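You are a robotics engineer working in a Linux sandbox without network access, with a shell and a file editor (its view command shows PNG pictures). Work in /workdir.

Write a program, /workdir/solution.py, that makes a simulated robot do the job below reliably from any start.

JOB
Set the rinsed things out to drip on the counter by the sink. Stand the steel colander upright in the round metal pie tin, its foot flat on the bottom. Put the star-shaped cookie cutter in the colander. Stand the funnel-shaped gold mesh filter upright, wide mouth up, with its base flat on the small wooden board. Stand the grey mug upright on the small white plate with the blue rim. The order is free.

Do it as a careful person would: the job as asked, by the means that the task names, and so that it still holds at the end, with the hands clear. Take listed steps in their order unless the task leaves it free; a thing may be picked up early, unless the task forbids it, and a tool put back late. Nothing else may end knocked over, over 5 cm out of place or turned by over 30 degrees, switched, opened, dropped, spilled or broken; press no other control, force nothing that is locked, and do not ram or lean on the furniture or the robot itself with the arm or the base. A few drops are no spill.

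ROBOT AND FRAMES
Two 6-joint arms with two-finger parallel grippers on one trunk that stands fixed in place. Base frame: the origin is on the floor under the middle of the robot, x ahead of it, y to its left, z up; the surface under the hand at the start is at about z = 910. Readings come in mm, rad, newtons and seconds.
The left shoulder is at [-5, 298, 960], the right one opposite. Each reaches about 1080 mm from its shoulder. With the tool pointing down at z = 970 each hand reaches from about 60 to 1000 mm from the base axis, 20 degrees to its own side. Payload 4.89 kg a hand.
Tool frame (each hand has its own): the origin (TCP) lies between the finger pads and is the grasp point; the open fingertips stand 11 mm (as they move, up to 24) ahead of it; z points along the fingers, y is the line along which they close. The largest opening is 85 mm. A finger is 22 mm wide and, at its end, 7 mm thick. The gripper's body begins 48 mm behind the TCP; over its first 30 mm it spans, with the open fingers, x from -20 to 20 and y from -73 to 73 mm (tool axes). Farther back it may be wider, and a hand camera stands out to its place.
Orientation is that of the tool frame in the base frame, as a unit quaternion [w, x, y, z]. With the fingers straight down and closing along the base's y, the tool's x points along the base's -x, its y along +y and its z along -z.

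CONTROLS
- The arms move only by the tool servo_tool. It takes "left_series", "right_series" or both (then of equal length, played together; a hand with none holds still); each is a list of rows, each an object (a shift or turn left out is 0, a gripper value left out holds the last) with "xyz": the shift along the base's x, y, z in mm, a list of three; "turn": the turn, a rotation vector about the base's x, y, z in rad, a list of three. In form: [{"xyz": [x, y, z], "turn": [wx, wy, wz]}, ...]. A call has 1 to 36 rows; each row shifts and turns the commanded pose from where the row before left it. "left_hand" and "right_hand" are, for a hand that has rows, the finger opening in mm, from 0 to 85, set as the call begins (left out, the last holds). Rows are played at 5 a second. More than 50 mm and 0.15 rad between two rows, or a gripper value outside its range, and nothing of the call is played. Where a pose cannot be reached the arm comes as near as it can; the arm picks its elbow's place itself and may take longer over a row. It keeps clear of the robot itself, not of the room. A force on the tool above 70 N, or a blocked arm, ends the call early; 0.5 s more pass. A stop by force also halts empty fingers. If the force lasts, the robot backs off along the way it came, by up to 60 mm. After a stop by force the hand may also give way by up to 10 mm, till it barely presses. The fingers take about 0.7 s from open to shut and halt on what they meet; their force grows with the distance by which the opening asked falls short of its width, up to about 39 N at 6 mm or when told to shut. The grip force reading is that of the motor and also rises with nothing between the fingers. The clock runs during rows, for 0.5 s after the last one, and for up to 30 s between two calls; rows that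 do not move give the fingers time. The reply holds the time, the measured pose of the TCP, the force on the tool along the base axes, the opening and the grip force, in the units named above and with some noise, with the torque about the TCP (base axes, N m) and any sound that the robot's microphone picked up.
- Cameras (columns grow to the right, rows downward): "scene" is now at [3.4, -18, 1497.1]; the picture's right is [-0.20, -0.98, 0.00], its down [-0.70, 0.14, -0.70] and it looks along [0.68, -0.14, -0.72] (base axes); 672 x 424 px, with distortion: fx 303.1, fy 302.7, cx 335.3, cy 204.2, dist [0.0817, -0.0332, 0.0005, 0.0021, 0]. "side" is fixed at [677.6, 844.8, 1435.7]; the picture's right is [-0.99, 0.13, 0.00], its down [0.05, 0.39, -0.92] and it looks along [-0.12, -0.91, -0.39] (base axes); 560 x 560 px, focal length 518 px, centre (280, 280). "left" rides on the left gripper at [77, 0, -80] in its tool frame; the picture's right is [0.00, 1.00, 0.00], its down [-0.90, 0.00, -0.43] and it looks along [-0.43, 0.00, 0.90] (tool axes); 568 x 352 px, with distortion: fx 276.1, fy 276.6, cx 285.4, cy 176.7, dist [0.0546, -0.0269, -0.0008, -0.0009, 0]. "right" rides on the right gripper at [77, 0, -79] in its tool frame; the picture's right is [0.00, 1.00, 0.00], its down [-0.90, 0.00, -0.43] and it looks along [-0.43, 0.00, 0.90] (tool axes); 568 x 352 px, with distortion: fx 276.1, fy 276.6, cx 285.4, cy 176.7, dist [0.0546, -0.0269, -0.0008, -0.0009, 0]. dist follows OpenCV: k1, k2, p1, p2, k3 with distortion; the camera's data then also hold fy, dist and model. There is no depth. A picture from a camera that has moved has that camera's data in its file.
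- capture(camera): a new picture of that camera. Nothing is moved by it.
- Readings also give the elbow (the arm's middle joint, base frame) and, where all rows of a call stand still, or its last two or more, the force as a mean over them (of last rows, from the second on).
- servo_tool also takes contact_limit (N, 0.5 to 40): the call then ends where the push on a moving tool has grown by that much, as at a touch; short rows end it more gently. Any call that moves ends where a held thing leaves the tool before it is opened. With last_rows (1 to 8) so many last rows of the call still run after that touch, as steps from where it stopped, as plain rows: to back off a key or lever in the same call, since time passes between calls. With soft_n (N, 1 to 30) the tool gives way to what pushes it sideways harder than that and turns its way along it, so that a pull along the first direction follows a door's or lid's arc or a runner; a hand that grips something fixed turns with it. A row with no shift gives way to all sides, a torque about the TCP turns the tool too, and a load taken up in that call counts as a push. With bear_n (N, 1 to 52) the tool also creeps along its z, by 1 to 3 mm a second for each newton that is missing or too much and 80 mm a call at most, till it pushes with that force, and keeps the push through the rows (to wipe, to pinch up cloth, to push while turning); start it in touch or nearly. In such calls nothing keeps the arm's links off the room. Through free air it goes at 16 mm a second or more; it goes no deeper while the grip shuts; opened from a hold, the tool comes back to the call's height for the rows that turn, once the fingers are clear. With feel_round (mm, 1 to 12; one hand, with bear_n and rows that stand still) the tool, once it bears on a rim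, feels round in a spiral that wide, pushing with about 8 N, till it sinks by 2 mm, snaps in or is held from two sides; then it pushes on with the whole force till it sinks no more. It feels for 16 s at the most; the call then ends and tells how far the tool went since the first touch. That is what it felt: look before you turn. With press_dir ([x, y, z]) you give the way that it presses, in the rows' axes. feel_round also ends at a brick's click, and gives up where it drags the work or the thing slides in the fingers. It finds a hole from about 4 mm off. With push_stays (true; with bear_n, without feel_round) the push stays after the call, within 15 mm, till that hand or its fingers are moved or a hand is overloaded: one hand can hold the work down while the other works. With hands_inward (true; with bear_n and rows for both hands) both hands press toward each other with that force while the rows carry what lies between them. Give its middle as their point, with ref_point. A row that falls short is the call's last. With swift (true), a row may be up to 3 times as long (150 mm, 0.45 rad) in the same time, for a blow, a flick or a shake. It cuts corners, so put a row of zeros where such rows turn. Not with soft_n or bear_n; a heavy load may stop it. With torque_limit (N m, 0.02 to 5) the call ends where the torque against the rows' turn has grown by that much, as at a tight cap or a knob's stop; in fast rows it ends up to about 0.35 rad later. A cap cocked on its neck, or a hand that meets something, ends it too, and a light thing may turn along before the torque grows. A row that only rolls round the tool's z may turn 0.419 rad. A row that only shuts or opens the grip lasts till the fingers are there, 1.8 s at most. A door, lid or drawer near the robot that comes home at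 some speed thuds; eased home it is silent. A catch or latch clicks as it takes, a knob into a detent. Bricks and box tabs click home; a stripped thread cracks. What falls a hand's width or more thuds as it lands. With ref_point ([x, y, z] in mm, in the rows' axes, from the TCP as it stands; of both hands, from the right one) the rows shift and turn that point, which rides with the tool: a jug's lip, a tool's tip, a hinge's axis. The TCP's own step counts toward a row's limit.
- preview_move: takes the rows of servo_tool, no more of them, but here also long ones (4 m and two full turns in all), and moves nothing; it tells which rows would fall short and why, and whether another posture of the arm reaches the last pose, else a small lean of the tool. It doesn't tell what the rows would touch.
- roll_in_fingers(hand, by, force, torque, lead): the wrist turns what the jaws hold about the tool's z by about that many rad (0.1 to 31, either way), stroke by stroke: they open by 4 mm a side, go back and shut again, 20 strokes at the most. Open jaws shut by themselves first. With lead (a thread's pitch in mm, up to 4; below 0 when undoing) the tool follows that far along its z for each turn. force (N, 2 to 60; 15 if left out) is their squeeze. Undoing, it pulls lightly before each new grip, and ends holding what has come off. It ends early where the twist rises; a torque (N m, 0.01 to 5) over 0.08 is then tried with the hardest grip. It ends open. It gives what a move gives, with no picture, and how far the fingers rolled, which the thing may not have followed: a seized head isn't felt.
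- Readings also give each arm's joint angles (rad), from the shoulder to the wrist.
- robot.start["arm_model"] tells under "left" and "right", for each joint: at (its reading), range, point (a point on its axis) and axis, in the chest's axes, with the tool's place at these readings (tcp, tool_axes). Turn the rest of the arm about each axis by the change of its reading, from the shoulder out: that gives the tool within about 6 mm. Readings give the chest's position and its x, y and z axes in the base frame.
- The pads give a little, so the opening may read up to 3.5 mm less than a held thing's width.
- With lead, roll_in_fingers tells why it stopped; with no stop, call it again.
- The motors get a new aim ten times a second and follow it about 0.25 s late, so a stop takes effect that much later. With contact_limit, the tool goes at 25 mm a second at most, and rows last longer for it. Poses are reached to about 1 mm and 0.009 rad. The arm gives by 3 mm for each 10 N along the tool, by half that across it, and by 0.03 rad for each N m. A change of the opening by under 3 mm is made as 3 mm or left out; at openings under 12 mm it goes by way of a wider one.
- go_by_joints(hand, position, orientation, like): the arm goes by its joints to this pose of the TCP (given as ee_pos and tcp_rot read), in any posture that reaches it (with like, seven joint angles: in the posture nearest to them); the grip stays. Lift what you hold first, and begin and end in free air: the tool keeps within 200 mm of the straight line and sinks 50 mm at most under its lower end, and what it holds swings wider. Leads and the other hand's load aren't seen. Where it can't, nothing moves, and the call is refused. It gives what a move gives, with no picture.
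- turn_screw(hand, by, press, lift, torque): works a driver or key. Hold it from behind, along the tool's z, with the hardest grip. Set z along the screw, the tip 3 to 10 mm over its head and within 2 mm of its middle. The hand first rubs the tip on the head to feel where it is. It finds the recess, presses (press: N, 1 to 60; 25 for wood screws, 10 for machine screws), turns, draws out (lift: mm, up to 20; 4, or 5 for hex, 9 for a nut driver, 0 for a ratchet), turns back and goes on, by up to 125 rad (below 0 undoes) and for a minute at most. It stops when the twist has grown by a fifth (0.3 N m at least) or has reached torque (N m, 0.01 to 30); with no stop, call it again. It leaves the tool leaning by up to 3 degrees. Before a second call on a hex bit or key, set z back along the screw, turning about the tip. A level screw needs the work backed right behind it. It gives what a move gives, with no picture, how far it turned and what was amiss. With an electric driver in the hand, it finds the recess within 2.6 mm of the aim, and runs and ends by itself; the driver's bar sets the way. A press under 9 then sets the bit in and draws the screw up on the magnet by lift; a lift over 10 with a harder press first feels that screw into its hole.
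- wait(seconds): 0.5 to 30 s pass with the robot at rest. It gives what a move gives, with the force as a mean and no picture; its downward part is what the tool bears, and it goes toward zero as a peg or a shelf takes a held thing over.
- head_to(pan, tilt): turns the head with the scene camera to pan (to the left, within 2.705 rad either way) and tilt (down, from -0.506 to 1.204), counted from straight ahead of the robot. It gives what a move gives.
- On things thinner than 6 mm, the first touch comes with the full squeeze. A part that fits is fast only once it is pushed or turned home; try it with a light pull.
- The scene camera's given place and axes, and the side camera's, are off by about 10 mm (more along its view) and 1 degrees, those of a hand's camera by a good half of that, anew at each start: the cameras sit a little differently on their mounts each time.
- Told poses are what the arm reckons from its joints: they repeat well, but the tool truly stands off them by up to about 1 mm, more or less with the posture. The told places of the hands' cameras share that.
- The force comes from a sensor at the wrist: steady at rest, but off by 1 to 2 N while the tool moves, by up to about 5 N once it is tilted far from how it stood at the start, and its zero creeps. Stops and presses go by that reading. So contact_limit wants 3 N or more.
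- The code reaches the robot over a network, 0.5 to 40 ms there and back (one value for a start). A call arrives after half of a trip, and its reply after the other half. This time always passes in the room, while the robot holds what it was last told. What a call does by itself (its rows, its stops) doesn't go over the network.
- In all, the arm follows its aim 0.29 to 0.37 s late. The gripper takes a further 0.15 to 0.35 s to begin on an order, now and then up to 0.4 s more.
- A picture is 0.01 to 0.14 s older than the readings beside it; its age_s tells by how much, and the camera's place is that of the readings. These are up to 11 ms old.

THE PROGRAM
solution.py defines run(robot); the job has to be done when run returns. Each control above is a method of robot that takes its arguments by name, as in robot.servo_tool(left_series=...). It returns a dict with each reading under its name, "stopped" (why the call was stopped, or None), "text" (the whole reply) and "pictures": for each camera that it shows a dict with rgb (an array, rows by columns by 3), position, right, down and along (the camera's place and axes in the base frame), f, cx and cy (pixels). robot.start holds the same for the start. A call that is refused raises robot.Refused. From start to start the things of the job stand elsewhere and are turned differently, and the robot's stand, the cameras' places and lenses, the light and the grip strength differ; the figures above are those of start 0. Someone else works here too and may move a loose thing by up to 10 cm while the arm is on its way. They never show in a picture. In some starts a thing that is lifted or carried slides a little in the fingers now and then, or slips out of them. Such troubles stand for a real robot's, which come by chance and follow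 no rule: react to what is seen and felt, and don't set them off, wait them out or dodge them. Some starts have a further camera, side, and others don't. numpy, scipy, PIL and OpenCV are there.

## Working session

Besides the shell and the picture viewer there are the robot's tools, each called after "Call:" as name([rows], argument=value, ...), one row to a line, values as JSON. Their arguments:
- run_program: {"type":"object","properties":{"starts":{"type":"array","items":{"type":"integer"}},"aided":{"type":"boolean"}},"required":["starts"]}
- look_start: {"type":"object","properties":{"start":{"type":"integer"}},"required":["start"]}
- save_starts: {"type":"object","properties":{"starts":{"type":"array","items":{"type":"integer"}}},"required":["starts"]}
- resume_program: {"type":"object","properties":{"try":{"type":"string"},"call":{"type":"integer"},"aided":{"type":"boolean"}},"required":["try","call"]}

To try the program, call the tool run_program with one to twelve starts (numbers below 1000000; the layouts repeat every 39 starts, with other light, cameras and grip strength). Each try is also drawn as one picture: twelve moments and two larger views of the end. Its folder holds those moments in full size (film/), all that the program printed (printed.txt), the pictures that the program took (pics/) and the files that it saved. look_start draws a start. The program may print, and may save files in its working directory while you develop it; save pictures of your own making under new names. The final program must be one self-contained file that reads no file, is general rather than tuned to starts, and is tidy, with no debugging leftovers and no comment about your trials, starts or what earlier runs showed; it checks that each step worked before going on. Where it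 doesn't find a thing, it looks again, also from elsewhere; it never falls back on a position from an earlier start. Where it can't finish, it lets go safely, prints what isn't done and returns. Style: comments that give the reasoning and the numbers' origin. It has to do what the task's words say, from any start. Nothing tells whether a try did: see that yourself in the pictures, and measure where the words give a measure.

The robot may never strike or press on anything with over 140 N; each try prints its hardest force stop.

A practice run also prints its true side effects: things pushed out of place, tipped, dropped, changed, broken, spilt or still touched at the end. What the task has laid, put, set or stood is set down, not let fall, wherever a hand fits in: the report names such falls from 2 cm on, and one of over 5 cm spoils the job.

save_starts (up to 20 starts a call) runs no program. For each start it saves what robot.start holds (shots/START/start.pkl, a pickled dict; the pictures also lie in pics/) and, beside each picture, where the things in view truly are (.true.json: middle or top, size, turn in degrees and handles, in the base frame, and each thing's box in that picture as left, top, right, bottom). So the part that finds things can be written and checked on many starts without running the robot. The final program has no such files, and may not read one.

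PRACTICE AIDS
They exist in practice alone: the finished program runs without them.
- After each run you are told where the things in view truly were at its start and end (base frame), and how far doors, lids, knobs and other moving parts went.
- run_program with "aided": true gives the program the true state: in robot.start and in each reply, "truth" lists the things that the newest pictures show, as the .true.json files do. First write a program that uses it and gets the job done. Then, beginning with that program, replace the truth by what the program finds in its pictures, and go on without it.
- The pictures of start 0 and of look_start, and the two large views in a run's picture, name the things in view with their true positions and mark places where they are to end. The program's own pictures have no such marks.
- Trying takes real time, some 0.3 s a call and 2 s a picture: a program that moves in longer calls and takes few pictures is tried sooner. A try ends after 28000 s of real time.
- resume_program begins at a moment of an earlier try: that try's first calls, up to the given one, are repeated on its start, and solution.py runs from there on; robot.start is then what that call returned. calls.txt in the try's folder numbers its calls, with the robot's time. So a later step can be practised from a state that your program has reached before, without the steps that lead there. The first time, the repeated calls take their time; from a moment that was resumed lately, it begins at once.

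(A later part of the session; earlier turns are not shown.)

```bash
cd /workdir && cat dev/parts/p0_head.py dev/parts/p1_arm.py dev/parts/p2_world.py
```

```text
"""Set the rinsed things out to drip.

The program finds the kitchen and the seven things by fitting their known
outlines to pictures, then moves four of them: it pinches each one, carries it
low and upright, sets it down by touch and looks at the result.

Units are mm, rad, N and s, in the robot's base frame unless a name says
otherwise.  The sizes of things and furniture were measured in pictures; where
they stand is found anew in every run.
"""
import contextlib
import itertools
from dataclasses import dataclass, field, replace
from functools import cached_property

import cv2
import numpy as np
from scipy import ndimage
from scipy.sparse.csgraph import dijkstra
from scipy.spatial.distance import cdist
from scipy.spatial.transform import Rotation

UP = np.array([0.0, 0.0, 1.0])
rad = np.radians


class Trouble(Exception):
    """A step did not work out; the message says what was seen or felt."""


class Dropped(Trouble):
    """The fingers turned out to be empty."""


# ---------------------------------------------------------------- geometry

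def unit(v):
    return v / np.maximum(np.linalg.norm(v, axis=-1, keepdims=True), 1e-9)


def dot(a, b):
    return (a * b).sum(-1)


def level(angle):
    """Level unit vector(s) that point this way."""
    return np.stack([np.cos(angle), np.sin(angle), np.zeros_like(angle, float)], -1)


def turn(vector):
    """Rotation matrices of rotation vectors, in any batch shape."""
    vector = np.asarray(vector, float)
    return Rotation.from_rotvec(vector.reshape(-1, 3)).as_matrix().reshape(vector.shape + (3,))


def yawed(angle):
    return turn(np.multiply.outer(angle, UP))


def turn_between(start, end):
    return Rotation.from_matrix(end @ start.T).as_rotvec()


def pose(place=(0, 0, 0), axes=np.eye(3)):
    """4 x 4 pose(s) from place(s) and axes."""
    place, axes = np.asarray(place, float), np.asarray(axes, float)
    out = np.zeros(np.broadcast_shapes(place.shape[:-1], axes.shape[:-2]) + (4, 4))
    out[..., :3, :3], out[..., :3, 3], out[..., 3, 3] = axes, place, 1
    return out


def apply(frame, points):
    """Points given in a frame, in its parent's axes; frames may come as a batch."""
    return points @ np.swapaxes(frame[..., :3, :3], -1, -2) + frame[..., None, :3, 3]


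def shifted(frame, by):
    return pose(frame[..., :3, 3] + by, frame[..., :3, :3])


def apart(a, b):
    """The distance and the angle between two poses."""
    return np.linalg.norm(a[:3, 3] - b[:3, 3]), np.linalg.norm(turn_between(a[:3, :3], b[:3, :3]))


def heading(frame):
    return np.arctan2(frame[1, 0], frame[0, 0])


def lean(frame):
    """Angle between a frame's z and the vertical."""
    return np.arccos(np.clip(frame[..., 2, 2], -1, 1))


inv = np.linalg.inv


# ---------------------------------------------------------------- the arms
# Lengths are read off robot.start["arm_model"]: the first axis stands at
# (60, +-420), the shoulder at z = 960; upper arm 425, forearm 392, then the
# wrist's steps of 134 (inward), 100 and 242 (to the TCP).

INWARD = {"left": -1.0, "right": 1.0}
# The joints are kept off the ends of their ranges, and off the stretched elbow and
# the flat wrist, where small steps of the tool need large steps of the joints.
JOINT_USE = np.array([[-1.7, 1.7], [-1.0, 1.7], [0.35, 2.6],
                      [-0.9, 4.5], [0.45, 2.69], [-2.98, 2.98]])
# An idle arm waits folded before its own shoulder, fingers down, 200 mm over the counter.
PARKED = np.array([-0.25, -0.68, 2.07, 1.39, 1.571, 0.0])
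FULL_OPEN = 85.0
PADS = 24                    # so many of the hand's balls cover the pads
CAMERA_PLACE = np.array([77.0, 0.0, -80.0])
CAMERA_AXES = np.array([[0, -0.903, -0.43], [1, 0, 0], [0, -0.43, 0.903]])


def shoulder(hand):
    return np.array([60.0, -420.0 * INWARD[hand], 960.0])


def joints_for(hand, tool):
    """Joint angles for tool pose(s), elbow up; an elbow angle of 0 means out of reach."""
    side, x, y, z = INWARD[hand], tool[..., :3, 0], tool[..., :3, 1], tool[..., :3, 2]
    wrist = tool[..., :3, 3] - 242 * z - shoulder(hand)
    radius = np.maximum(np.hypot(wrist[..., 0], wrist[..., 1]), 134)
    pan = np.arctan2(wrist[..., 1], wrist[..., 0]) - side * np.arcsin(134 / radius)
    ahead, across = level(pan), level(pan + np.pi / 2)
    step = unit(np.cross(z, across))
    far, high = dot(wrist - 100 * step, ahead), (wrist - 100 * step)[..., 2]
    elbow = np.arccos(np.clip((far**2 + high**2 - 425**2 - 392**2) / (2 * 425 * 392), -1, 1))
    lift = np.arctan2(far, high) - np.arctan2(392 * np.sin(elbow), 425 + 392 * np.cos(elbow))
    pitch = lift + elbow - np.arctan2(-step[..., 2], dot(step, ahead))
    swing = np.arccos(np.clip(side * dot(z, across), -1, 1))
    roll = side * np.arctan2(dot(y, step), -dot(x, step))
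    return np.stack([side * pan, lift, elbow, pitch, swing, roll], -1)


def arm_at(hand, joints):
    """Tool pose(s) and the links, as (from, to, radius, number of balls), at these angles."""
    side = INWARD[hand]
    pan, lift, elbow, pitch, swing, roll = (joints[..., i, None] for i in range(6))
    ahead, inward = level(side * pan[..., 0]), side * level(side * pan[..., 0] + np.pi / 2)
    base = shoulder(hand) + 0 * ahead
    knee = base + 425 * (np.sin(lift) * ahead + np.cos(lift) * UP)
    cuff = knee + 392 * (np.sin(lift + elbow) * ahead + np.cos(lift + elbow) * UP)
    dip = lift + elbow - pitch
    step = np.cos(dip) * ahead - np.sin(dip) * UP
    z = np.cos(swing) * inward - np.sin(swing) * (np.sin(dip) * ahead + np.cos(dip) * UP)
    x = -np.cos(roll) * step + side * np.sin(roll) * np.cross(step, z)
    wrist = cuff + 134 * inward + 100 * step
    # Radii as seen in pictures of the arm, a little ample so that the balls
    # also cover the edges of the flat end caps.
    links = [(base + 138 * inward, knee + 138 * inward, 62, 6),
             (knee + 165 * inward, knee, 72, 3),
             (knee, cuff, 50, 9),
             (cuff - 15 * inward, cuff + 134 * inward, 54, 4),
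             (wrist - 128 * step, wrist - 50 * step, 54, 3),
             (wrist - 28 * z, wrist + 20 * z, 54, 2),
             (wrist + 55 * z, wrist + 140 * z, 44, 4)]
    return pose(wrist + 242 * z, np.stack([x, np.cross(z, x), z], -1)), links


def fingertip(width):
    """How far the fingertips stand ahead of the TCP: 11 mm open, 24 shut, on 57.5 mm links."""
    return np.sqrt(57.5**2 - (width / 2 - 5.7)**2) - 33.0


def hand_balls(width):
    """Balls (x, y, z, radius) in the tool frame: PADS for the pads, then linkage and camera."""
    tip, half, shut = fingertip(width), width / 2, 1 - width / FULL_OPEN
    balls = [(x, s * (half + 4), tip - back, 4.5)
             for s in (-1, 1) for x in (-7.5, 0, 7.5) for back in (3.5, 13, 23, 33)]
    for s, t in itertools.product((-1, 1), repeat=2):
        balls += [(5 * t, s * (half + 11), tip - 32, 7),
                  (14 * t, s * (half + 7.5), tip - 45, 6),
                  (6 * t, s * (half + 24), tip - 50, 10),
                  (9 * t, s * (half / 2 + 10), tip / 2 - 62, 13),
                  (4 * t, s * (half / 2 + 40), -63 + 17 * shut, 14),
                  (4 * t, s * (60 - 6 * shut), -86 + 20 * shut, 16)]
    balls += [(0, 0, -92, 40), (50, 0, -100, 16)]
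    balls += [(x, y, z, 20) for x, z in ((74, -94), (92, -88)) for y in (-12, 12)]
    return np.array(balls, float)


def arm_balls(hand, joints, width):
    """Tool pose(s), and centres and radii of balls that cover the hand and then the arm."""
    tool, links = arm_at(hand, joints)
    gripper = hand_balls(width)
    centres, radii = [apply(tool, gripper[:, :3])], [gripper[:, 3]]
    for start, end, radius, count in links:
        centres.append(np.linspace(start, end, count, axis=-2))
        radii.append(np.full(count, radius))
    return tool, np.concatenate(centres, -2), np.concatenate(radii)


# ---------------------------------------------------------------- the kitchen and the things
# The kitchen's own frame lies on the floor under the counter's inner corner:
# x toward the back wall, y along the counter toward the sink.

COUNTER, LEDGE = 910.0, 921.0       # heights of the counter and of the sink's ledge
SINK = (50, 588, 770, 1600)         # the ledge's outline: x from, to, y from, to
BASINS = (75, 475, 790, 1600)
WALL = 612.0                        # face of the backsplash


def box(x0, x1, y0, y1, z0, z1, origin=(0, 0, 0), angle=0.0, rounded=0.0):
    """(pose, half sizes, edge radius) of a box with these limits in a frame that may be turned."""
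    low, high = np.array([x0, y0, z0], float), np.array([x1, y1, z1], float)
    return pose(origin, yawed(angle)) @ pose((low + high) / 2), (high - low) / 2, rounded


WORKTOPS = [box(0, 640, -640, 2200, 0, COUNTER), box(-750, 0, -640, 0, 0, COUNTER),
            box(*SINK, 800, LEDGE)]
FURNITURE = [
    box(WALL, 900, -640, 2200, 0, 2400),                          # wall with switches
    box(308, 640, -10, 716, 1303, 2200),                          # wall cabinet
    box(286, 640, -10, 700, 1330, 2200),                          # its doors
    box(255, 640, -10, 700, 1560, 2200),                          # their handles
    box(-20, 400, -430, 10, 1303, 2200, (310, -6, 0), rad(-45)),  # corner cabinet
    box(-750, 30, -640, -285, 1303, 2200),                        # cabinets of the side wall
    box(-5, 340, -480, 8, COUNTER, 1186, (304, -14, 0), rad(-45)),  # microwave
    box(-45, 0, -480, -270, 940, 1170, (304, -14, 0), rad(-45)),  # its handle and dials
    box(565, 640, -50, 20, COUNTER, 1100),                        # its plug and lead
    box(555, 640, 740, 1700, 1120, 2200),                         # curtains
    box(488, 556, 998, 1360, LEDGE, 1008),                        # taps
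    box(-20, 215, -18, 18, 1085, 1228, (523, 1174, 0), rad(-135)),  # spout
    box(-20, 20, -20, 20, LEDGE, 1100, (523, 1174, 0)),           # its foot
    box(-17, 17, -17, 17, 900, 1040, (522, 976, 0), rounded=16),  # sprayer
]
# The robot's mast with the head, and the deck that carries the arms (base frame).
TRUNK = [box(-150, 70, -95, 95, 0, 1600), box(-250, 200, -560, 560, 0, 800)]


def box_gap(frame, half, rounded, points):
    """Distance of points from a box, below 0 inside it."""
    out = np.abs((points - frame[:3, 3]) @ frame[:3, :3]) - half + rounded
    return np.linalg.norm(np.maximum(out, 0), axis=-1) + np.minimum(out.max(-1), 0) - rounded


def ring(radius, height, count=72, oval=0.0):
    """Points round a level circle; with oval, so much longer along x and shorter along y."""
    angle = np.arange(count) * 2 * np.pi / count
    return level(angle) * [radius + oval, radius - oval, 0] + height * UP


def chain(corners, step):
    """Points at most a step apart along a line through these corners."""
    corners = np.asarray(corners, float)
    legs = [np.linspace(a, b, int(np.ceil(np.linalg.norm(b - a) / step)), endpoint=False)
            for a, b in zip(corners, corners[1:])]
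    return np.vstack(legs + [corners[-1:]])


@dataclass(eq=False)
class Thing:
    """A loose thing.  Its frame lies in the middle of its foot, with x toward a handle."""
    name: str
    profile: list            # (radius, height) along the middle of its wall, out from the axis
    wall: float              # half the wall's thickness
    floor: float             # height of its inner bottom
    handles: np.ndarray = field(default_factory=lambda: np.empty((0, 3)))
    handle_radius: float = 0.0
    pose: np.ndarray = None

    @property
    def place(self):
        return self.pose[:3, 3]

    @property
    def stance(self):
        return np.r_[self.place, heading(self.pose)]

    @property
    def radius(self):
        return max(r for r, _ in self.profile) + self.wall

    @property
    def height(self):
        return max(z for _, z in self.profile) + self.wall

    @property
    def foot(self):
        return self.profile[2 if self.name == "colander" else 1][0]

    def covers(self, places, radius=None):
        """Whether places lie over the thing, or within this radius of its axis."""
        return np.linalg.norm((places - self.place)[..., :2], axis=-1) < (radius or self.radius)

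    def hull(self):
        """Points on its wall, 18 mm apart at most, in its own frame."""
        return np.vstack([ring(r, z, int(r / 2.8) + 4) for r, z in chain(self.profile[1:], 18)])

    @cached_property
    def balls(self):
        hull = self.hull()
        return (np.vstack([hull, self.handles]),
                np.r_[[self.wall] * len(hull), [self.handle_radius] * len(self.handles)])

    def body_gap(self, local):
        flat = np.stack([np.hypot(local[:, 0], local[:, 1]), local[:, 2]], -1)[:, None]
        corners = np.array(self.profile, float)
        start, leg = corners[:-1], np.diff(corners, axis=0)
        along = np.clip(dot(flat - start, leg) / dot(leg, leg), 0, 1)
        return np.linalg.norm(flat - start - along[..., None] * leg, axis=-1).min(-1) - self.wall

    def gap(self, points):
        """Distance of points (n x 3) from the thing."""
        local = apply(inv(self.pose), points)
        gap = self.body_gap(local)
        for centre in self.handles:
            gap = np.minimum(gap, np.linalg.norm(local - centre, axis=-1) - self.handle_radius)
        return gap


class Board(Thing):
    HALF = np.array([60.0, 120.0, 6.0])

    def hull(self):
        return np.array(list(itertools.product((-1, 1), (-1, 1), (0, 2)))) * self.HALF

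    def covers(self, places, radius=None):
        return (np.abs((places - self.place) @ self.pose[:3, :2]) < self.HALF[:2]).all(-1)

    def body_gap(self, local):
        return box_gap(pose(6 * UP), self.HALF, 0, local)


COLANDER_LOOP = np.array([(111, -36, 120), (140, -31, 121), (147.5, -22, 121),
                          (147.5, 22, 121), (140, 31, 121), (111, 36, 120)], float)
MUG_LOOP = np.array([(39, 0, 79), (60, 0, 79), (70, 0, 68), (70, 0, 38),
                     (58, 0, 23), (39, 0, 20)], float)


def make_things():
    loop = chain(COLANDER_LOOP, 14)
    things = [
        Thing("colander", [(0, 21), (46, 21), (60, 1.5), (46, 21.1), (70, 37), (88, 58),
                           (101, 84), (112, 121), (118.5, 123.5)], 1.5, 22.5,
              np.vstack([loop, -loop * [1, 1, -1]]), 5.0),
        Thing("pie tin", [(0, 2.3), (70, 2.3), (90, 16), (108, 31.5)], 2.3, 4.6),
        Thing("cutter", [(0, 19), (29.5, 19), (29.5, 1)], 1.0, 0.0),
        Thing("filter", [(0, 1), (17, 1), (54.5, 68)], 1.0, 2.0),
        Board("board", [(0, 6), (128, 6)], 6.0, 12.0),
        Thing("mug", [(0, 2), (36, 2), (37.7, 93)], 2.0, 6.0, chain(MUG_LOOP, 12), 7.5),
        Thing("plate", [(0, 4), (50, 4), (84, 13.5)], 3.5, 7.6),
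    ]
    return {thing.name: thing for thing in things}


# What goes where, and what else a thing may come to stand on if it slips out of the fingers.
GOALS = {"cutter": "colander", "colander": "pie tin", "filter": "board", "mug": "plate"}
HOLDERS = {"cutter": ("colander", "pie tin", "board", "plate"), "colander": ("pie tin",),
           "filter": ("board", "plate"), "mug": ("plate",)}


@dataclass
class Load:
    """What a hand carries, and its pose in the tool frame."""
    thing: Thing
    in_hand: np.ndarray

    def tool_at(self, stance):
        """The tool pose(s) that hold it upright at stance(s): x, y, z of its foot, and yaw."""
        return pose(stance[..., :3], yawed(stance[..., 3])) @ inv(self.in_hand)


class World:
    """Where everything is believed to be, and how much room an arm has in it."""
    FAR = 60.0               # gaps are not told apart beyond this

    def __init__(self):
        self.kitchen = None
        self.surveyed = False
        self.things = make_things()
        self.arms = {}       # hand: (joint angles, opening)

    def known(self):
        return [thing for thing in self.things.values() if thing.pose is not None]

    def holder(self, thing, place):
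        """What a thing at this place is in or on, if not on the worktop."""
        under = [other for other in self.holders(thing)
                 if other.covers(place) and place[2] > other.place[2] + 0.6 * other.floor - 1]
        return max(under, key=lambda other: other.place[2] + other.floor, default=None)

    def riders(self, thing):
        return [other for other in self.known() if self.holder(other, other.place) is thing]

    def move(self, thing, to):
        """Give a thing a new pose; what it holds goes along."""
        for rider in self.riders(thing):
            rider.pose = to @ inv(thing.pose) @ rider.pose
        thing.pose = to

    def holders(self, thing):
        return [self.things[name] for name in HOLDERS.get(thing.name, ())
                if self.things[name].pose is not None]

    def levels(self, thing):
        """(holder, height, area of the kitchen) for all that a thing may stand on."""
        found = [(None, COUNTER, (0, WALL, -640, SINK[2])), (None, LEDGE, SINK)]
        for other in self.holders(thing):
            x, y, _ = self.in_kitchen(other.place)
            found.append((other, other.place[2] + other.floor,
                          np.array([x, x, y, y]) + other.radius * np.array([-1, 1, -1, 1])))
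        return found

    def free_for(self, thing, places, holder):
        """Where the middle of a thing can be: on its holder, or beside the other things."""
        if holder:
            return holder.covers(places)
        free = ~self.over(BASINS, places, -20)
        for other in self.known():
            if other is not thing and thing not in self.holders(other):
                free &= ~other.covers(places, other.foot)
        return free

    def in_kitchen(self, points):
        return (points - self.kitchen[:3, 3]) @ self.kitchen[:3, :3]

    def over(self, area, points, margin=0.0):
        x, y, _ = np.moveaxis(self.in_kitchen(points), -1, 0)
        return ((x > area[0] - margin) & (x < area[1] + margin)
                & (y > area[2] - margin) & (y < area[3] + margin))

    def ground(self, points):
        return np.where(self.over(SINK, points), LEDGE, COUNTER)

    def room(self, hand, joints, width, load=None, at=(), alone=False):
        """The smallest gap round the arm and its load, for a batch of joint angles.

        at names the things that the hand is working at: the pads and the load may touch
        them and the worktop, and the rest of the gripper may come 8 mm nearer to them.
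        alone takes the other arm as parked, which it will be when this one moves.
        """
        tool, centres, radii = arm_balls(hand, joints, width)
        index, gripper = np.arange(len(radii)), len(hand_balls(width))
        allowance = np.select([index < PADS, index < gripper], [self.FAR, 8.0], 0.0)
        if load:
            points, sizes = load.thing.balls
            centres = np.concatenate([centres, apply(tool @ load.in_hand, points)], -2)
            radii, allowance = np.r_[radii, sizes], np.r_[allowance, 0 * sizes + self.FAR]
        gaps = np.full(centres.shape[:2], self.FAR)

        def meet(low, high, gap_of, allowed=0.0):
            pad = radii[:, None] + self.FAR
            near = ((centres > low - pad) & (centres < high + pad)).all(-1)
            less = np.broadcast_to(radii - allowed, gaps.shape)[near]
            gaps[near] = np.minimum(gaps[near], gap_of(centres[near]) - less)

        def meet_box(frame, half, rounded=0.0, **how):
            span = np.abs(frame[:3, :3]) @ half
            meet(frame[:3, 3] - span, frame[:3, 3] + span,
                 lambda points: box_gap(frame, half, rounded, points), **how)

        for frame, *size in WORKTOPS:
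            meet_box(self.kitchen @ frame, *size, allowed=allowance * bool(at))
        for frame, *size in FURNITURE:
            # From the first pictures alone the kitchen may be 12 mm off.
            meet_box(self.kitchen @ frame, *size, allowed=0 if self.surveyed else -12)
        for part in TRUNK:
            meet_box(*part)
        carried = [load.thing, *self.riders(load.thing)] if load else []
        for thing in self.known():
            if thing not in carried:
                points = apply(thing.pose, thing.balls[0])
                meet(points.min(0), points.max(0), thing.gap, allowance * (thing.name in at))
        if not self.surveyed:
            # Till the things have been looked for, keep above the tallest one: the colander in the tin.
            meet_box(self.kitchen @ WORKTOPS[0][0], WORKTOPS[0][1] + 130 * UP)
        for other, (angles, opening) in self.arms.items():
            if other != hand:
                angles = PARKED if alone else angles
                _, theirs, sizes = arm_balls(other, angles, opening)
                theirs, sizes = theirs[sizes > 12], sizes[sizes > 12] + 25
                theirs, sizes = np.vstack([theirs, arm_at(other, angles)[0][:3, 3]]), np.r_[sizes, 70]
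                meet((theirs - sizes[:, None]).min(0), (theirs + sizes[:, None]).max(0),
                     lambda points: (cdist(points, theirs) - sizes).min(-1))
        return np.where(usable(joints), gaps.min(-1), -np.inf)


def usable(joints):
    return ((joints > JOINT_USE[:, 0]) & (joints < JOINT_USE[:, 1])).all(-1)
```

```bash
cd /workdir && cat dev/parts/p5_plan.py
```

```text
# ---------------------------------------------------------------- planning

SAFE_GAP = 10.0              # on top of the ample balls; the kitchen is placed to about 3 mm
TIGHT_GAP = 4.0              # the least that is accepted where a thing is taken or set down
JOINT_MM = np.array([750, 750, 480, 300, 260, 110.0])   # how far the hand moves for a rad
STANCE_MM = np.array([1, 1, 1, 300.0])                  # the same for x, y, z and yaw of a load
LIFT = 20.0                  # things are carried low, so that one that slips out lands on its foot
dice = np.random.default_rng(0)


def find_path(start, goal, hints, room_of, toll_of, scale, stray):
    """The cheapest chain of straight legs with room along it.

    Waypoints are the hints and, if need be, random ones; a leg costs its length times
    the toll at its ends.  Legs are only checked once they lie on the cheapest route.
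    """
    end_gaps = np.nan_to_num(room_of(np.array([start, goal])), neginf=SAFE_GAP)

    def clear(a, b):
        states = np.linspace(a, b, int(np.linalg.norm((b - a) * scale) / 12) + 2)
        # Ends may be tight; the gap asked for grows with the distance from them.
        asked = [gap - 1.5 + 0.1 * np.linalg.norm((states - end) * scale, axis=-1)
                 for gap, end in zip(end_gaps, (start, goal))]
        asked = np.minimum(np.minimum(*asked), SAFE_GAP)
        return all((room_of(states[part]) >= asked[part]).all()
                   for part in (np.s_[3::4], np.s_[1:]) if len(states[part]))

    for count in (0, 120, 500):
        # Random waypoints lie round the straight way; some keep a coordinate of either end.
        shape = count, len(start)
        share = dice.choice([0, 1, 0.25, 0.5, 0.75], (count, 1))
        size = dice.choice([0.3, 0.6, 1, 1.8], (count, 1))
        nodes = start + share * (goal - start) + size * stray * dice.normal(size=shape)
        nodes = np.choose(dice.choice(3, shape, p=[0.6, 0.2, 0.2]), [nodes, start, goal])
        nodes = np.vstack([hints, nodes])
        nodes = np.vstack([start, goal, nodes[room_of(nodes) > min(SAFE_GAP, *end_gaps)]])
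        toll = toll_of(nodes)
        cost = cdist(nodes * scale, nodes * scale) * (toll + toll[:, None]) / 2 + 120
        checked = set()
        for _ in range(count + 30):
            length, before = dijkstra(cost, indices=0, return_predecessors=True)
            if not np.isfinite(length[1]):
                break
            route = [1]
            while route[0]:
                route.insert(0, before[route[0]])
            for leg in zip(route, route[1:]):
                if leg not in checked and not clear(*nodes[list(leg)]):
                    cost[leg] = cost[leg[::-1]] = np.inf
                    break
                checked.add(leg)
            else:
                return nodes[route]
    raise Trouble("there is no clear way")


def plan_swing(world, hand, goal, width):
    """Joint angles that take an empty hand to the goal, while it opens or shuts to this width.

    It keeps high where it can, since a thing may have been moved since it was seen.
    """
    start, opening = world.arms[hand]
    ends = arm_at(hand, np.array([start, goal]))[0]
    hints = [shifted(backed(ends, back), [-near, 0, up]) for back, near, up in
             ((70, 0, 0), (140, 0, 0), (0, 0, 70), (0, 0, 140), (40, 120, 40), (60, 240, 60))]
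    return find_path(
        start, goal, joints_for(hand, np.concatenate(hints)),
        lambda joints: np.minimum(*(world.room(hand, joints, w) for w in (opening, width))),
        lambda joints: 1 + np.maximum(COUNTER + 170 - arm_at(hand, joints)[0][:, 2, 3], 0) / 50,
        JOINT_MM, np.array([0.15, 0.25, 0.3, 0.4, 0.3, 0.6]))


def plan_carry(world, hand, load, width, start, goal, lowest=LIFT):
    """Stances that take a load to the goal: upright, low, and never over a basin or the floor."""
    def room_of(stances):
        room = world.room(hand, joints_for(hand, load.tool_at(stances)), width, load, alone=True)
        places = stances[:, :3]
        safe = (world.over((0, WALL, -640, SINK[3]), places) & ~world.over(BASINS, places, 10)
                & (places[:, 2] > COUNTER + lowest - 8))
        return np.where(safe, room, -np.inf)

    hints = [np.r_[between[:2], z, between[3]] for between in np.linspace(start, goal, 7)
             for z in (start[2], goal[2], start[2] + 14, COUNTER + 52, COUNTER + 90, COUNTER + 145)]
    return find_path(start, goal, np.array(hints), room_of,
                     lambda stances: 1 + np.maximum(stances[:, 2] - COUNTER - lowest, 0) / 40,
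                     STANCE_MM, np.array([90, 90, 25, 0.5]))


@dataclass
class Grip:
    tool: np.ndarray         # in the thing's frame
    opening: float           # on the way in and out
    closed: float            # about what the fingers will read
    way_in: float            # the fingers come and go along their own axis, this far
    awkward: float           # a cost, in mm of gap that it would be worth to avoid it


def rim_grips(thing, radius, wall_lean, depth, thickness, opening, slants):
    """Pinches of the wall at the rim, one finger inside.

    The fingers lie along the wall, which leans out by wall_lean, and may slant within
    its plane: that is how the wrist gets low enough for the wall cabinet.
    """
    grips = []
    for angle, slant, flip in itertools.product(rad(np.arange(0, 360, 12)), rad(slants), (1, -1)):
        out, round_ = level(angle), level(angle + np.pi / 2)
        down = -np.sin(wall_lean) * out - np.cos(wall_lean) * UP
        y = flip * (np.cos(wall_lean) * out - np.sin(wall_lean) * UP)
        z = np.cos(slant) * down + np.sin(slant) * round_
        # The links 39.5 mm behind the tips are 39 mm wide and must stay 4 mm above the rim.
        sunk = min(depth, 39.5 - (4 + 19.5 * abs(np.sin(slant))) / np.cos(slant))
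        # Flat pads bridge the curved wall over this chord; its middle goes on the angle.
        first, last = -11 / np.cos(slant), sunk * abs(np.sin(slant)) + 11 * np.cos(slant)
        bow = (last - first)**2 / (8 * radius)
        crossing = ((radius - bow / 2) * out + thing.height * UP
                    - np.sign(slant) * (first + last) / 2 * round_)
        if len(thing.handles) and cdist([crossing], thing.handles).min() < 36:
            continue
        tool = pose(crossing + (sunk - fingertip(thickness)) * z, np.c_[np.cross(y, z), y, z])
        way_in = sunk + 11 * abs(np.tan(slant)) + 20
        grips.append(Grip(tool, opening, thickness + bow, way_in, 10 * slant**2))
    return grips


def star_grips():
    """One pad on a point of the star and one in the notch opposite, 3 mm over the counter."""
    grips = []
    for point, slant, flip in itertools.product(range(5), rad([0, 15, -15, 30, -30]), (1, -1)):
        out = level(point * 2 * np.pi / 5)
        y, z = flip * out, np.sin(slant) * np.cross(UP, out) - np.cos(slant) * UP
        tip = 4 * out + (3 + 11 * abs(np.sin(slant))) * UP + 5 * z * [1, 1, 0]
        grips.append(Grip(pose(tip - fingertip(52) * z, np.c_[np.cross(y, z), y, z]),
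                          76.0, 52.0, 50.0, 10 * slant**2))
    return grips


def grips_for(thing):
    if thing.name == "cutter":
        return star_grips()
    if thing.name == "colander":
        return rim_grips(thing, 114.0, rad(COL_LEAN), 30.0, 6.0, 44.0, [0, 15, -15])
    if thing.name == "filter":
        return rim_grips(thing, 54.5, rad(28), 27.0, 2.0, 30.0, [0, 20, -20, 32, -32, 42, -42])
    return rim_grips(thing, 37.6, 0.0, 27.0, 4.0, 34.0, [0, 25, -25, 35, -35, 41, -41, 47, -47, 52, -52])


COL_LEAN = 24


def backed(tool, by):
    return tool @ pose(-np.multiply.outer(by, UP))


def seat(target):
    """Where the foot of a thing goes, and how far above that it clears the target's rim."""
    return target.place + target.floor * UP, target.height - target.floor + 13


def least_room(world, hand, tools, width, **how):
    """The room at tool poses of any batch shape; those out of reach are not worked out."""
    joints = joints_for(hand, tools)
    room, within = np.full(joints.shape[:-1], -np.inf), usable(joints)
    if within.any():
        room[within] = np.concatenate([world.room(hand, part, width, alone=True, **how) for part in
                                       np.array_split(joints[within], within.sum() // 300 + 1)])
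    return room


def room_to_take(world, hand, thing, grips):
    tools = thing.pose @ np.array([grip.tool for grip in grips])
    lengths = np.array([grip.way_in for grip in grips])
    way_in = np.array([backed(tools, share * lengths) for share in (0, 0.4, 1)])
    return np.minimum(least_room(world, hand, way_in, grips[0].opening, at=[thing.name]).min(0),
                      least_room(world, hand, shifted(tools, LIFT * UP), grips[0].opening,
                                 at=[thing.name]))


def ways_to_set(world, hand, load, grip, target):
    """Stances just over the target from which a load can be set down, and what each is worth."""
    (foot, clearance), start = seat(target), load.thing.stance
    yaws = start[3] + rad(np.arange(-180, 181, 15))
    stances = np.c_[np.tile(foot, (len(yaws), 1)), yaws]
    tools = load.tool_at(stances)
    at = [target.name, load.thing.name]
    room = least_room(world, hand, np.array([shifted(tools, share * clearance * UP)
                                             for share in (0, 0.5, 1)]),
                      grip.closed, load=load, at=at).min(0)
    if room.max() > 0:
        room = np.minimum(room, least_room(world, hand, np.array([tools, backed(tools, grip.way_in)]),
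                                           grip.opening, at=at).min(0))
    # The wrist must not have to pass the end of its roll on the way.
    way = joints_for(hand, load.tool_at(np.linspace(start, stances, 12)))
    room[(np.abs(np.diff(way[..., 5], axis=0)) > 2).any(0)] = -np.inf
    value = worth(room, way[-1]) - 3 * np.abs(yaws - start[3])
    return stances + [0, 0, clearance, 0], np.where(room < TIGHT_GAP, -np.inf, value)


def worth(room, joints):
    """Room counts up to 25 mm; joints are better kept 0.3 rad inside their range."""
    spare = np.minimum(joints - JOINT_USE[:, 0], JOINT_USE[:, 1] - joints).min(-1)
    return np.minimum(room, 25) - 20 * np.maximum(0.3 - spare, 0)


def plan_job(world, thing, target):
    """The best hand and grip for taking a thing and setting it on the target."""
    grips, plans = grips_for(thing), []
    for hand in INWARD:
        room = room_to_take(world, hand, thing, grips)
        joints = joints_for(hand, thing.pose @ np.array([grip.tool for grip in grips]))
        taking = worth(room, joints) - [grip.awkward for grip in grips]
        for i in np.argsort(-taking)[:90]:
            if room[i] < TIGHT_GAP or (len(plans) > 8 and taking[i] + 25 < max(p[0] for p in plans)):
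                continue
            load = Load(thing, inv(grips[i].tool))
            stances, setting = ways_to_set(world, hand, load, grips[i], target)
            if np.isfinite(setting.max()):
                plans.append((taking[i] + setting.max(), hand, grips[i], load,
                              stances[setting.argmax()]))
    for _, hand, grip, load, hover in sorted(plans, key=lambda plan: -plan[0])[:6]:
        with contextlib.suppress(Trouble):
            plan_carry(world, hand, load, grip.closed, thing.stance + [0, 0, LIFT, 0], hover)
            return hand, grip
    raise Trouble(f"no hand has room to take the {thing.name} to the {target.name}")


def plan_look(world, hand, point, distance, not_from=()):
    """(worth, tool pose) of the best steep, unhindered look at a point, from about this far."""
    axes = np.array([yawed(way) @ turn([0, -tilt, 0]) @ np.diag([-1.0, 1, -1]) @ yawed(roll)
                     for tilt in rad([0, 15, 30, 45, 60])
                     for way in (rad(np.arange(0, 360, 20)) if tilt else [0.0])
                     for roll in rad(np.arange(0, 360, 20))])
    # The point goes 7 degrees above the picture's middle, away from the fingers.
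    sight = axes @ CAMERA_AXES @ unit(np.array([0, -0.12, 1]))
    axes, sight = axes[sight[:, 2] < -0.6], sight[sight[:, 2] < -0.6]
    eyes = point - distance * sight
    tools = pose(eyes - axes @ CAMERA_PLACE, axes)
    room, joints = least_room(world, hand, tools, FULL_OPEN), joints_for(hand, tools)
    travel = np.linalg.norm((joints - world.arms[hand][0]) * JOINT_MM, axis=-1)
    score = worth(room, joints) - 25 * np.arccos(-sight[:, 2]) - travel / 120
    for eye in not_from:
        score -= 30 * np.exp(-np.linalg.norm(eyes - eye, axis=-1) / 70)
    score[room < SAFE_GAP] = -np.inf
    return score.max(), tools[score.argmax()]
```

```bash
cd /workdir && cat dev/parts/p3_see.py dev/parts/p4_find.py
```

```text
# ---------------------------------------------------------------- pictures and outlines
# Everything is found by its edges, in logarithmic channels: their steps do not
# change with the brightness or the colour cast of a camera.

LIGHT, WARMTH = 0, 1


@dataclass
class Outline:
    """Points on edges, in the frame of what they belong to."""
    points: np.ndarray
    along: np.ndarray        # the way that the edge runs
    across: np.ndarray       # the way across it
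    channel: np.ndarray
    rise: np.ndarray         # +1 or -1 if the channel rises or falls that way, 0 if either
    aside: np.ndarray        # for tubes: their flanks are seen this far beside the points

    def __add__(self, other):
        return Outline(*(np.concatenate(pair) for pair in zip(vars(self).values(), vars(other).values())))

    def __getitem__(self, which):
        return Outline(*(part[which] for part in vars(self).values()))

    def moved(self, frame):
        return replace(self, points=apply(frame, self.points), along=self.along @ frame[:3, :3].T,
                       across=self.across @ frame[:3, :3].T)


def edge(points, channel=LIGHT, rise=0, aside=0.0, face=UP):
    """An outline through these points; across is to its right, seen from the face's side."""
    along = unit(np.gradient(points, axis=0))
    same = np.ones(len(points), int)
    return Outline(points, along, unit(np.cross(along, face)),
                   same * channel, same * rise, same * float(aside))


def sides(corners, step, **kind):
    """Straight edges between corners, without the corners themselves."""
    legs = [edge(chain([a, b], step)[1:-1], **kind) for a, b in zip(corners, corners[1:])]
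    return sum(legs[1:], legs[0])


def tube(points, radius):
    return edge(points, aside=radius) + edge(points, aside=-radius)


PAD_FLANK = [11.0, 1.3, 6.6, 2.2, 37.2]


def pad_outline(width):
    """The light grey flanks of the two pads, which face the hand camera (tool frame)."""
    x, near, far, front, back = PAD_FLANK
    front, back, parts = fingertip(width) - front, fingertip(width) - back, []
    for s in (-1, 1):
        inner, outer = s * (width / 2 + near), s * (width / 2 + far)
        how = dict(step=1.2, face=np.array([s, 0.0, 0.0]))
        parts += [sides([(x, outer, front - 11), (x, outer, back), (x, inner, back),
                         (x, inner, front)], rise=1, **how),
                  sides([(x, inner, front), (x, outer, front)], **how)]
    return sum(parts[1:], parts[0])


class View:
    """One picture.  mount is the correction to the told camera pose, shared by its camera."""

    def __init__(self, picture, mount, tool=None, width=None):
        axes = np.array([picture["right"], picture["down"], picture["along"]], float).T
        self.told = pose(picture["position"], Rotation.from_matrix(axes).as_matrix())
        self.mount, self.tool, self.width = mount, tool, width
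        self.focal = np.array([picture["f"], picture.get("fy", picture["f"])])
        self.middle = np.array([picture["cx"], picture["cy"]])
        self.lens = picture.get("dist", np.zeros(5))
        rgb = cv2.GaussianBlur(np.asarray(picture["rgb"], np.float32), (0, 0), 0.7)
        # The added floor keeps the grain of dark parts from looking like edges.
        rgb += 3 + 0.2 * np.median(rgb)
        warmth = np.log((rgb[..., 0] + rgb[..., 1]) / (2 * rgb[..., 2]))
        self.channels = np.dstack([np.log(rgb.mean(-1)), warmth - np.median(warmth)])
        self.slopes = [slopes(self.channels[..., c], 0.7) for c in (LIGHT, WARMTH)]
        self.grain = np.array([np.median(np.linalg.norm(s, axis=-1)) for s in self.slopes])
        self.size = np.array(rgb.shape[1::-1])
        self.blocked = np.zeros(rgb.shape[:2], np.uint8)

    @property
    def pose(self):
        return self.told @ self.mount.pose

    def pixels(self, seen):
        """Pixels of points in camera axes; far off the picture for what the lens cannot see."""
        flat = seen[..., :2] / np.maximum(seen[..., 2:], 1e-3)
        x, y = flat[..., 0], flat[..., 1]
        k1, k2, p1, p2, k3 = self.lens
        r2 = np.minimum(x * x + y * y, 2.0)
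        grow = 1 + r2 * (k1 + r2 * (k2 + r2 * k3))
        skew = np.where(r2 < 2.0, 2 * (p1 * y + p2 * x), 0)
        bent = flat * (grow + skew)[..., None] + r2[..., None] * [p2, p1]
        return np.clip(bent * self.focal + self.middle, -3000, 3000).astype(np.float32)

    def project(self, points):
        return self.pixels((points - self.pose[:3, 3]) @ self.pose[:3, :3])

    def paint_balls(self, mask, centres, radii):
        seen = apply(inv(self.pose), centres)
        sphere = np.vstack([ring(np.cos(a), np.sin(a), 10) for a in (-1.1, -0.4, 0.4, 1.1)])
        for centre, radius in zip(seen, radii):
            if centre[2] > radius:
                self.paint_hull(mask, centre + 1.1 * radius * sphere)

    def paint_hull(self, mask, seen):
        seen = seen[seen[:, 2] > 5]
        if len(seen) > 2:
            cv2.fillConvexPoly(mask, cv2.convexHull(self.pixels(seen).astype(np.int32)), 1)

    def trace(self, outline, frame):
        """An outline in this picture: pixels, edge normals, and the points in camera axes."""
        local = inv(self.pose) @ frame
        seen = apply(local, outline.points)
        pixels = self.pixels(seen)
        run, over = (self.pixels(apply(local, outline.points + way)) - pixels
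                     for way in (outline.along, outline.across))
        normal = unit(run[..., ::-1] * [1, -1])
        normal *= np.where(dot(normal, over) < 0, -1, 1)[..., None]
        scale = self.focal[0] / np.maximum(seen[..., 2], 1e-3)
        return pixels + normal * (outline.aside * scale)[..., None], normal, seen

    def open_at(self, pixels, mask):
        inside = ((pixels > 3) & (pixels < self.size - 4)).all(-1)
        return inside & (sample(mask, pixels, cv2.INTER_NEAREST) == 0)

    def support(self, outline, pixels, normal):
        """From -1 to 1: how well the picture bears an edge out at these pixels; clutter gives 0."""
        warm = outline.channel == WARMTH
        slope = np.where(warm[:, None], *(sample(self.slopes[c], pixels) for c in (WARMTH, LIGHT)))
        rise, total = dot(slope, normal), dot(slope, slope)
        full = total + (2 * self.grain[outline.channel] + FAINT)**2
        return np.where(outline.rise == 0, 2 * rise**2 - total,
                        outline.rise * rise * np.abs(rise)) / full

    def match(self, outline, frame, mask):
        """Summed support for an outline at a pose (or batch), and how many points were seen."""
        pixels, normal, _ = self.trace(outline, frame)
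        seen = self.open_at(pixels, mask)
        return (self.support(outline, pixels, normal) * seen).sum(-1), seen.sum(-1)


# Edges count once they are steeper than the grain and than 1 % a pixel.
FAINT = 0.01


def slopes(image, blur):
    image = cv2.GaussianBlur(image, (0, 0), blur)
    return np.dstack([cv2.Sobel(image, cv2.CV_32F, 1, 0), cv2.Sobel(image, cv2.CV_32F, 0, 1)]) / 8


def sample(image, pixels, how=cv2.INTER_LINEAR):
    maps = np.asarray(pixels, np.float32).reshape(-1, pixels.shape[-2], 2)
    values = cv2.remap(image, maps, None, how, borderMode=cv2.BORDER_REPLICATE)
    return values.reshape(pixels.shape[:-1] + image.shape[2:])


@dataclass(eq=False)
class Unknown:
    """A pose to be fitted, with how far each of x, y, z and the three turns may stray."""
    pose: np.ndarray
    spread: tuple = (0,) * 6

    def __post_init__(self):
        self.prior = self.pose.copy()


@dataclass
class Sighting:
    view: View
    what: Unknown
    outline: Outline
    mask: np.ndarray


def nearest_edges(sighting, reach):
    """Offsets (mm) from an outline to the best edges within reach, with their derivatives."""
    view, outline = sighting.view, sighting.outline
    pixels, normal, seen = view.trace(outline, sighting.what.pose)
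    keep = view.open_at(pixels, sighting.mask)
    if not keep.any():
        return None
    outline, pixels, normal, seen = outline[keep], pixels[keep], normal[keep], seen[keep]
    scale = view.focal[0] / seen[:, 2]
    steps = np.linspace(-1, 1, 33)[:, None]
    span = np.clip(reach * scale, 1.5, 14)
    probes = pixels + (steps * span)[..., None] * normal
    rise = np.where(outline.channel == WARMTH,
                    *(dot(sample(view.slopes[c], probes), normal) for c in (WARMTH, LIGHT)))
    rise = np.where(outline.rise == 0, np.abs(rise), rise * outline.rise)
    support = view.support(outline, probes, normal)
    peak = (rise[1:-1] >= rise[2:]) & (rise[1:-1] > rise[:-2])
    merit = (np.maximum(support, 0) * np.sqrt(np.abs(rise)) * np.exp(-1.5 * steps**2))[1:-1] * peak
    best, each = merit.argmax(0) + 1, np.arange(len(pixels))
    offset = steps[best, 0] * span / scale
    # An edge is good to half a pixel, and the outlines to about 0.7 mm.
    weight = np.maximum(support[best, each], 0) * (merit.max(0) > 0) / (0.5 + (0.5 / scale)**2)
    push = np.c_[normal, -dot(normal, seen[:, :2]) / seen[:, 2]]
    own = push @ (inv(view.pose) @ sighting.what.pose)[:3, :3]
    return (offset, weight, np.c_[own, np.cross(outline.points, own)],
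            -np.c_[push, np.cross(seen, push)])


def fit(sightings, free, reaches=(5, 4, 3, 2.5, 2, 2)):
    """Move the free poses (things, kitchen, camera mounts) till the outlines lie on edges."""
    slot = {unknown: np.arange(6) + 6 * i for i, unknown in enumerate(free)}
    firmness = 1 / np.maximum(np.concatenate([u.spread for u in free]), 1e-6)**2
    for reach in reaches:
        strayed = [inv(u.prior) @ u.pose for u in free]
        matrix = np.diag(firmness)
        vector = -firmness * np.concatenate(
            [np.r_[s[:3, 3], turn_between(np.eye(3), s[:3, :3])] for s in strayed])
        for sighting in sightings:
            found = nearest_edges(sighting, reach)
            if found is None:
                continue
            offset, weight, by_pose, by_mount = found
            # Errors along one outline hang together: it counts as 30 points at most.
            weight = weight / (1 + (2 * offset / reach)**2) * min(1, 30 / len(offset))
            rows = np.zeros((len(offset), len(vector)))
            for unknown, part in ((sighting.what, by_pose), (sighting.view.mount, by_mount)):
                if unknown in slot:
                    rows[:, slot[unknown]] = part
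            matrix += rows.T @ (rows * weight[:, None])
            vector += rows.T @ (weight * offset)
        step = np.linalg.solve(matrix, vector)
        for unknown in free:
            move = step[slot[unknown]]
            unknown.pose = unknown.pose @ pose(move[:3], turn(move[3:]))


def fit_mount(view):
    """Find how a hand camera sits on its mount from where its picture shows the pads."""
    outline, clear = pad_outline(view.width), 0 * view.blocked
    # The camera may sit 12 mm to a side and, more along its view, 24 mm ahead or back.
    sideways, ahead = np.arange(-12, 12.1, 0.8), np.arange(-24, 24.1, 1.5)
    shifts = np.array(list(itertools.product(sideways, sideways, ahead)))
    trials = shifted(view.tool, -shifts @ view.pose[:3, :3].T)
    scores = np.concatenate([view.match(outline[::2], part, clear)[0]
                             for part in np.array_split(trials, 8)])
    view.mount.pose = view.mount.pose @ pose(shifts[scores.argmax()])
    fit([Sighting(view, Unknown(view.tool), outline, clear)], [view.mount],
        (1.5, 1.5, 1.2, 1, 1, 1))
    total, count = view.match(outline, view.tool, clear)
    return total / max(count, 1)


class Chart:
    """Pictures laid on level planes over an area, in which outlines are searched."""

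    def __init__(self, views, mask_of, frame, area, step=2.0):
        self.views, self.mask_of, self.frame, self.step = views, mask_of, frame, step
        x, y = np.meshgrid(np.arange(*area[:2], step), np.arange(*area[2:], step))
        self.places = np.dstack([x, y, 0 * x]) @ frame[:3, :3].T + frame[:3, 3]
        self.layers = {}

    def layer(self, height, channel):
        """Summed over the views: edge directions, edge directions up to their sign, cover."""
        if (height, channel) not in self.layers:
            total = np.zeros((5,) + self.places.shape[:2], np.float32)
            for view in self.views:
                pixels = view.project(self.places + height * UP)
                seen = view.open_at(pixels, self.mask_of(view, height))
                if seen.sum() < 100:
                    continue
                zoom = np.linalg.norm(np.gradient(pixels, axis=1), axis=-1)
                image = cv2.GaussianBlur(view.channels[..., channel], (0, 0),
                                         max(0.3, 0.4 * np.median(zoom[seen])))
                x, y = np.moveaxis(slopes(sample(image, pixels), 1.0), -1, 0)
                steep = np.hypot(x, y)
                full = steep**2 + (2 * np.median(steep[seen]) + FAINT)**2
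                trust = seen * np.minimum(zoom / 1.5, 1)**2       # far pictures count less
                total += np.array([x * steep, y * steep, x * x - y * y, 2 * x * y, full]) * trust / full
            self.layers[height, channel] = total
        return self.layers[height, channel]

    def search(self, outline, ground, yaws):
        """For each yaw and place the score of the outline, standing at that height."""
        rows, columns = self.places.shape[:2]
        scores = np.zeros((len(yaws), rows, columns), np.float32)
        for score, yaw in zip(scores, yaws):
            cover = np.full_like(score, 0.5 * len(outline.points))   # little seen, little trust
            across = outline.across @ yawed(yaw).T
            points = outline.points @ yawed(yaw).T + across * outline.aside[:, None]
            for (x, y, z), (u, v, _), channel, rise in zip(points, across, outline.channel,
                                                           outline.rise):
                i, j = round(y / self.step), round(x / self.step)
                if abs(i) >= rows or abs(j) >= columns:
                    continue
                into = np.s_[max(-i, 0):rows - max(i, 0), max(-j, 0):columns - max(j, 0)]
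                part = self.layer(ground + round(z), channel)[
                    :, max(i, 0):rows + min(i, 0), max(j, 0):columns + min(j, 0)]
                if rise:
                    score[into] += float(rise * u) * part[0] + float(rise * v) * part[1]
                else:
                    score[into] += float(u * u - v * v) * part[2] + float(2 * u * v) * part[3]
                cover[into] += part[4]
            score /= cover
        return scores

    def peaks(self, scores, ground, yaws, count=1):
        """(score, pose) of the highest peaks of these scores that lie 20 mm apart."""
        top = scores.max(0)
        cells = np.argwhere((top > 0) & (top == ndimage.maximum_filter(top, round(40 / self.step))))
        return [(top[i, j], pose(self.places[i, j] + ground * UP,
                                 self.frame[:3, :3] @ yawed(yaws[scores[:, i, j].argmax()])))
                for i, j in sorted(cells, key=lambda cell: -top[tuple(cell)])[:count]]


def trust(sighting):
    """Near pictures count more."""
    return min(330 / apart(sighting.view.pose, sighting.what.pose)[0], 1)**4


def credit(sightings, change=np.eye(4)):
    """From 0 to 1: how well the pictures bear an outline out, after each of these changes."""
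    total, count = 0.0, 0.15 * len(sightings[0].outline.points)      # little seen, little credit
    for sighting in sightings:
        support, seen = sighting.view.match(sighting.outline, sighting.what.pose @ change,
                                            sighting.mask)
        total, count = total + trust(sighting) * support, count + trust(sighting) * seen
    return total / count


def changes(*ranges):
    """All poses with x, y, z and the three turns taken from these six lists."""
    grid = np.array(list(itertools.product(*ranges)), float)
    return pose(grid[:, :3], turn(grid[:, 3:]))


def settle(sightings, trials):
    """Take the best of these changes to what is sighted, then fit it; returns its credit."""
    what = sightings[0].what
    what.pose = what.pose @ trials[credit(sightings, trials).argmax()]
    what.prior = what.pose
    fit(sightings, [what], (3, 2.5, 2, 2))
    return credit(sightings)


def darkness(sightings):
    """How much darker the cutter's inside is than its surroundings, on three quarters of them."""
    best = 0.0
    for sighting in sightings:
        view, frame = sighting.view, sighting.what.pose
        inside, around = (view.project(apply(frame, points))
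                          for points in (ring(6, 12, 12), ring(46, 4, 24)))
        seen = view.open_at(around, sighting.mask)
        if view.open_at(inside, sighting.mask).all() and seen.sum() > 12:
            light = view.channels[..., LIGHT]
            best = max(best, np.percentile(sample(light, around)[seen], 25)
                       - sample(light, inside).mean())
    return best


def line(start, end, rise, step=20):
    return sides([start, end], step, rise=rise)


def star(height):
    radii = np.where(np.arange(11) % 2, 14.0, 29.5)
    return level(np.arange(11) * np.pi / 5) * radii[:, None] + height * UP


# Edges as they lie in pictures averaged in each frame; rise tells which side is lighter.
KITCHEN_OUTLINE = sum([
    line((1, 0, 909), (1, 1500, 909), -1, 50),         # dark seam along the counter's front
    line((7, 0, 909), (7, 1500, 909), 1, 50),
    line((-220, 2, 915), (-10, 2, 915), -1),           # the same round the corner
    line((50, 800, 915), (50, 1500, 915), 1, 30),      # outside of the sink
    line((80, 764, 923), (560, 764, 923), -1),
    line((93, 820, 915), (93, 1160, 915), -1),         # first basin
    line((100, 809, 917), (455, 809, 917), 1),
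    line((458, 820, 911), (458, 1160, 911), 1),
    line((100, 1154, 911), (455, 1154, 911), -1),
    line((100, 1206, 923), (455, 1206, 923), 1),       # second basin
    line((605, 0, 915), (605, 700, 915), 1, 30),       # foot of the backsplash
    line((101, -222, 924), (299, -24, 924), 1, 12),    # front of the microwave
], edge(ring(39.4, 735, 24) + [275.4, 982, 0], rise=1))   # drain
BOARD_TOP = np.array([(1, 1, 1), (-1, 1, 1), (-1, -1, 1), (1, -1, 1), (1, 1, 1)]) * [61, 121, 8]
OUTLINES = {     # in the order of search: the plainest first, since what is found masks the rest
    "colander": edge(ring(112.5, 120), rise=1) + edge(ring(119.3, 124.5)),
    "plate": edge(ring(84.2, 15.5, 48), WARMTH, 1) + edge(ring(77.7, 13.5, 48), WARMTH, -1),
    "filter": edge(ring(56, 67.5, 48), WARMTH, -1) + edge(ring(54.6, 69, 48)),
    "pie tin": edge(ring(110, 31)),
    "board": sides(BOARD_TOP, 10, channel=WARMTH, rise=-1),
    "mug": edge(ring(35.2, 95, 36), rise=1) + edge(ring(40, 94.5, 36)),
    "cutter": sides(star(20.5), 4) + sides(star(0.5), 6) + edge(ring(32, 5, 40), rise=1),
}
# Midway between the credit of true places and that of the best false ones.
CREDIBLE = {"colander": 0.4, "plate": 0.45, "filter": 0.45, "pie tin": 0.42, "board": 0.55,
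            "mug": 0.38, "cutter": 0.22}
# Outlines that are not round are tried in these yaws; handles are looked for afterwards.
YAWS = {"board": rad(np.arange(0, 180, 4)), "cutter": rad(np.arange(0, 72, 8))}
_loop = chain(COLANDER_LOOP, 4)[3:-3]
HANDLES = {"colander": tube(_loop, 2.0) + tube(_loop * [-1, 1, 1], 2.0),
           "mug": tube(chain(MUG_LOOP, 4)[2:-2], 5.7)}
```

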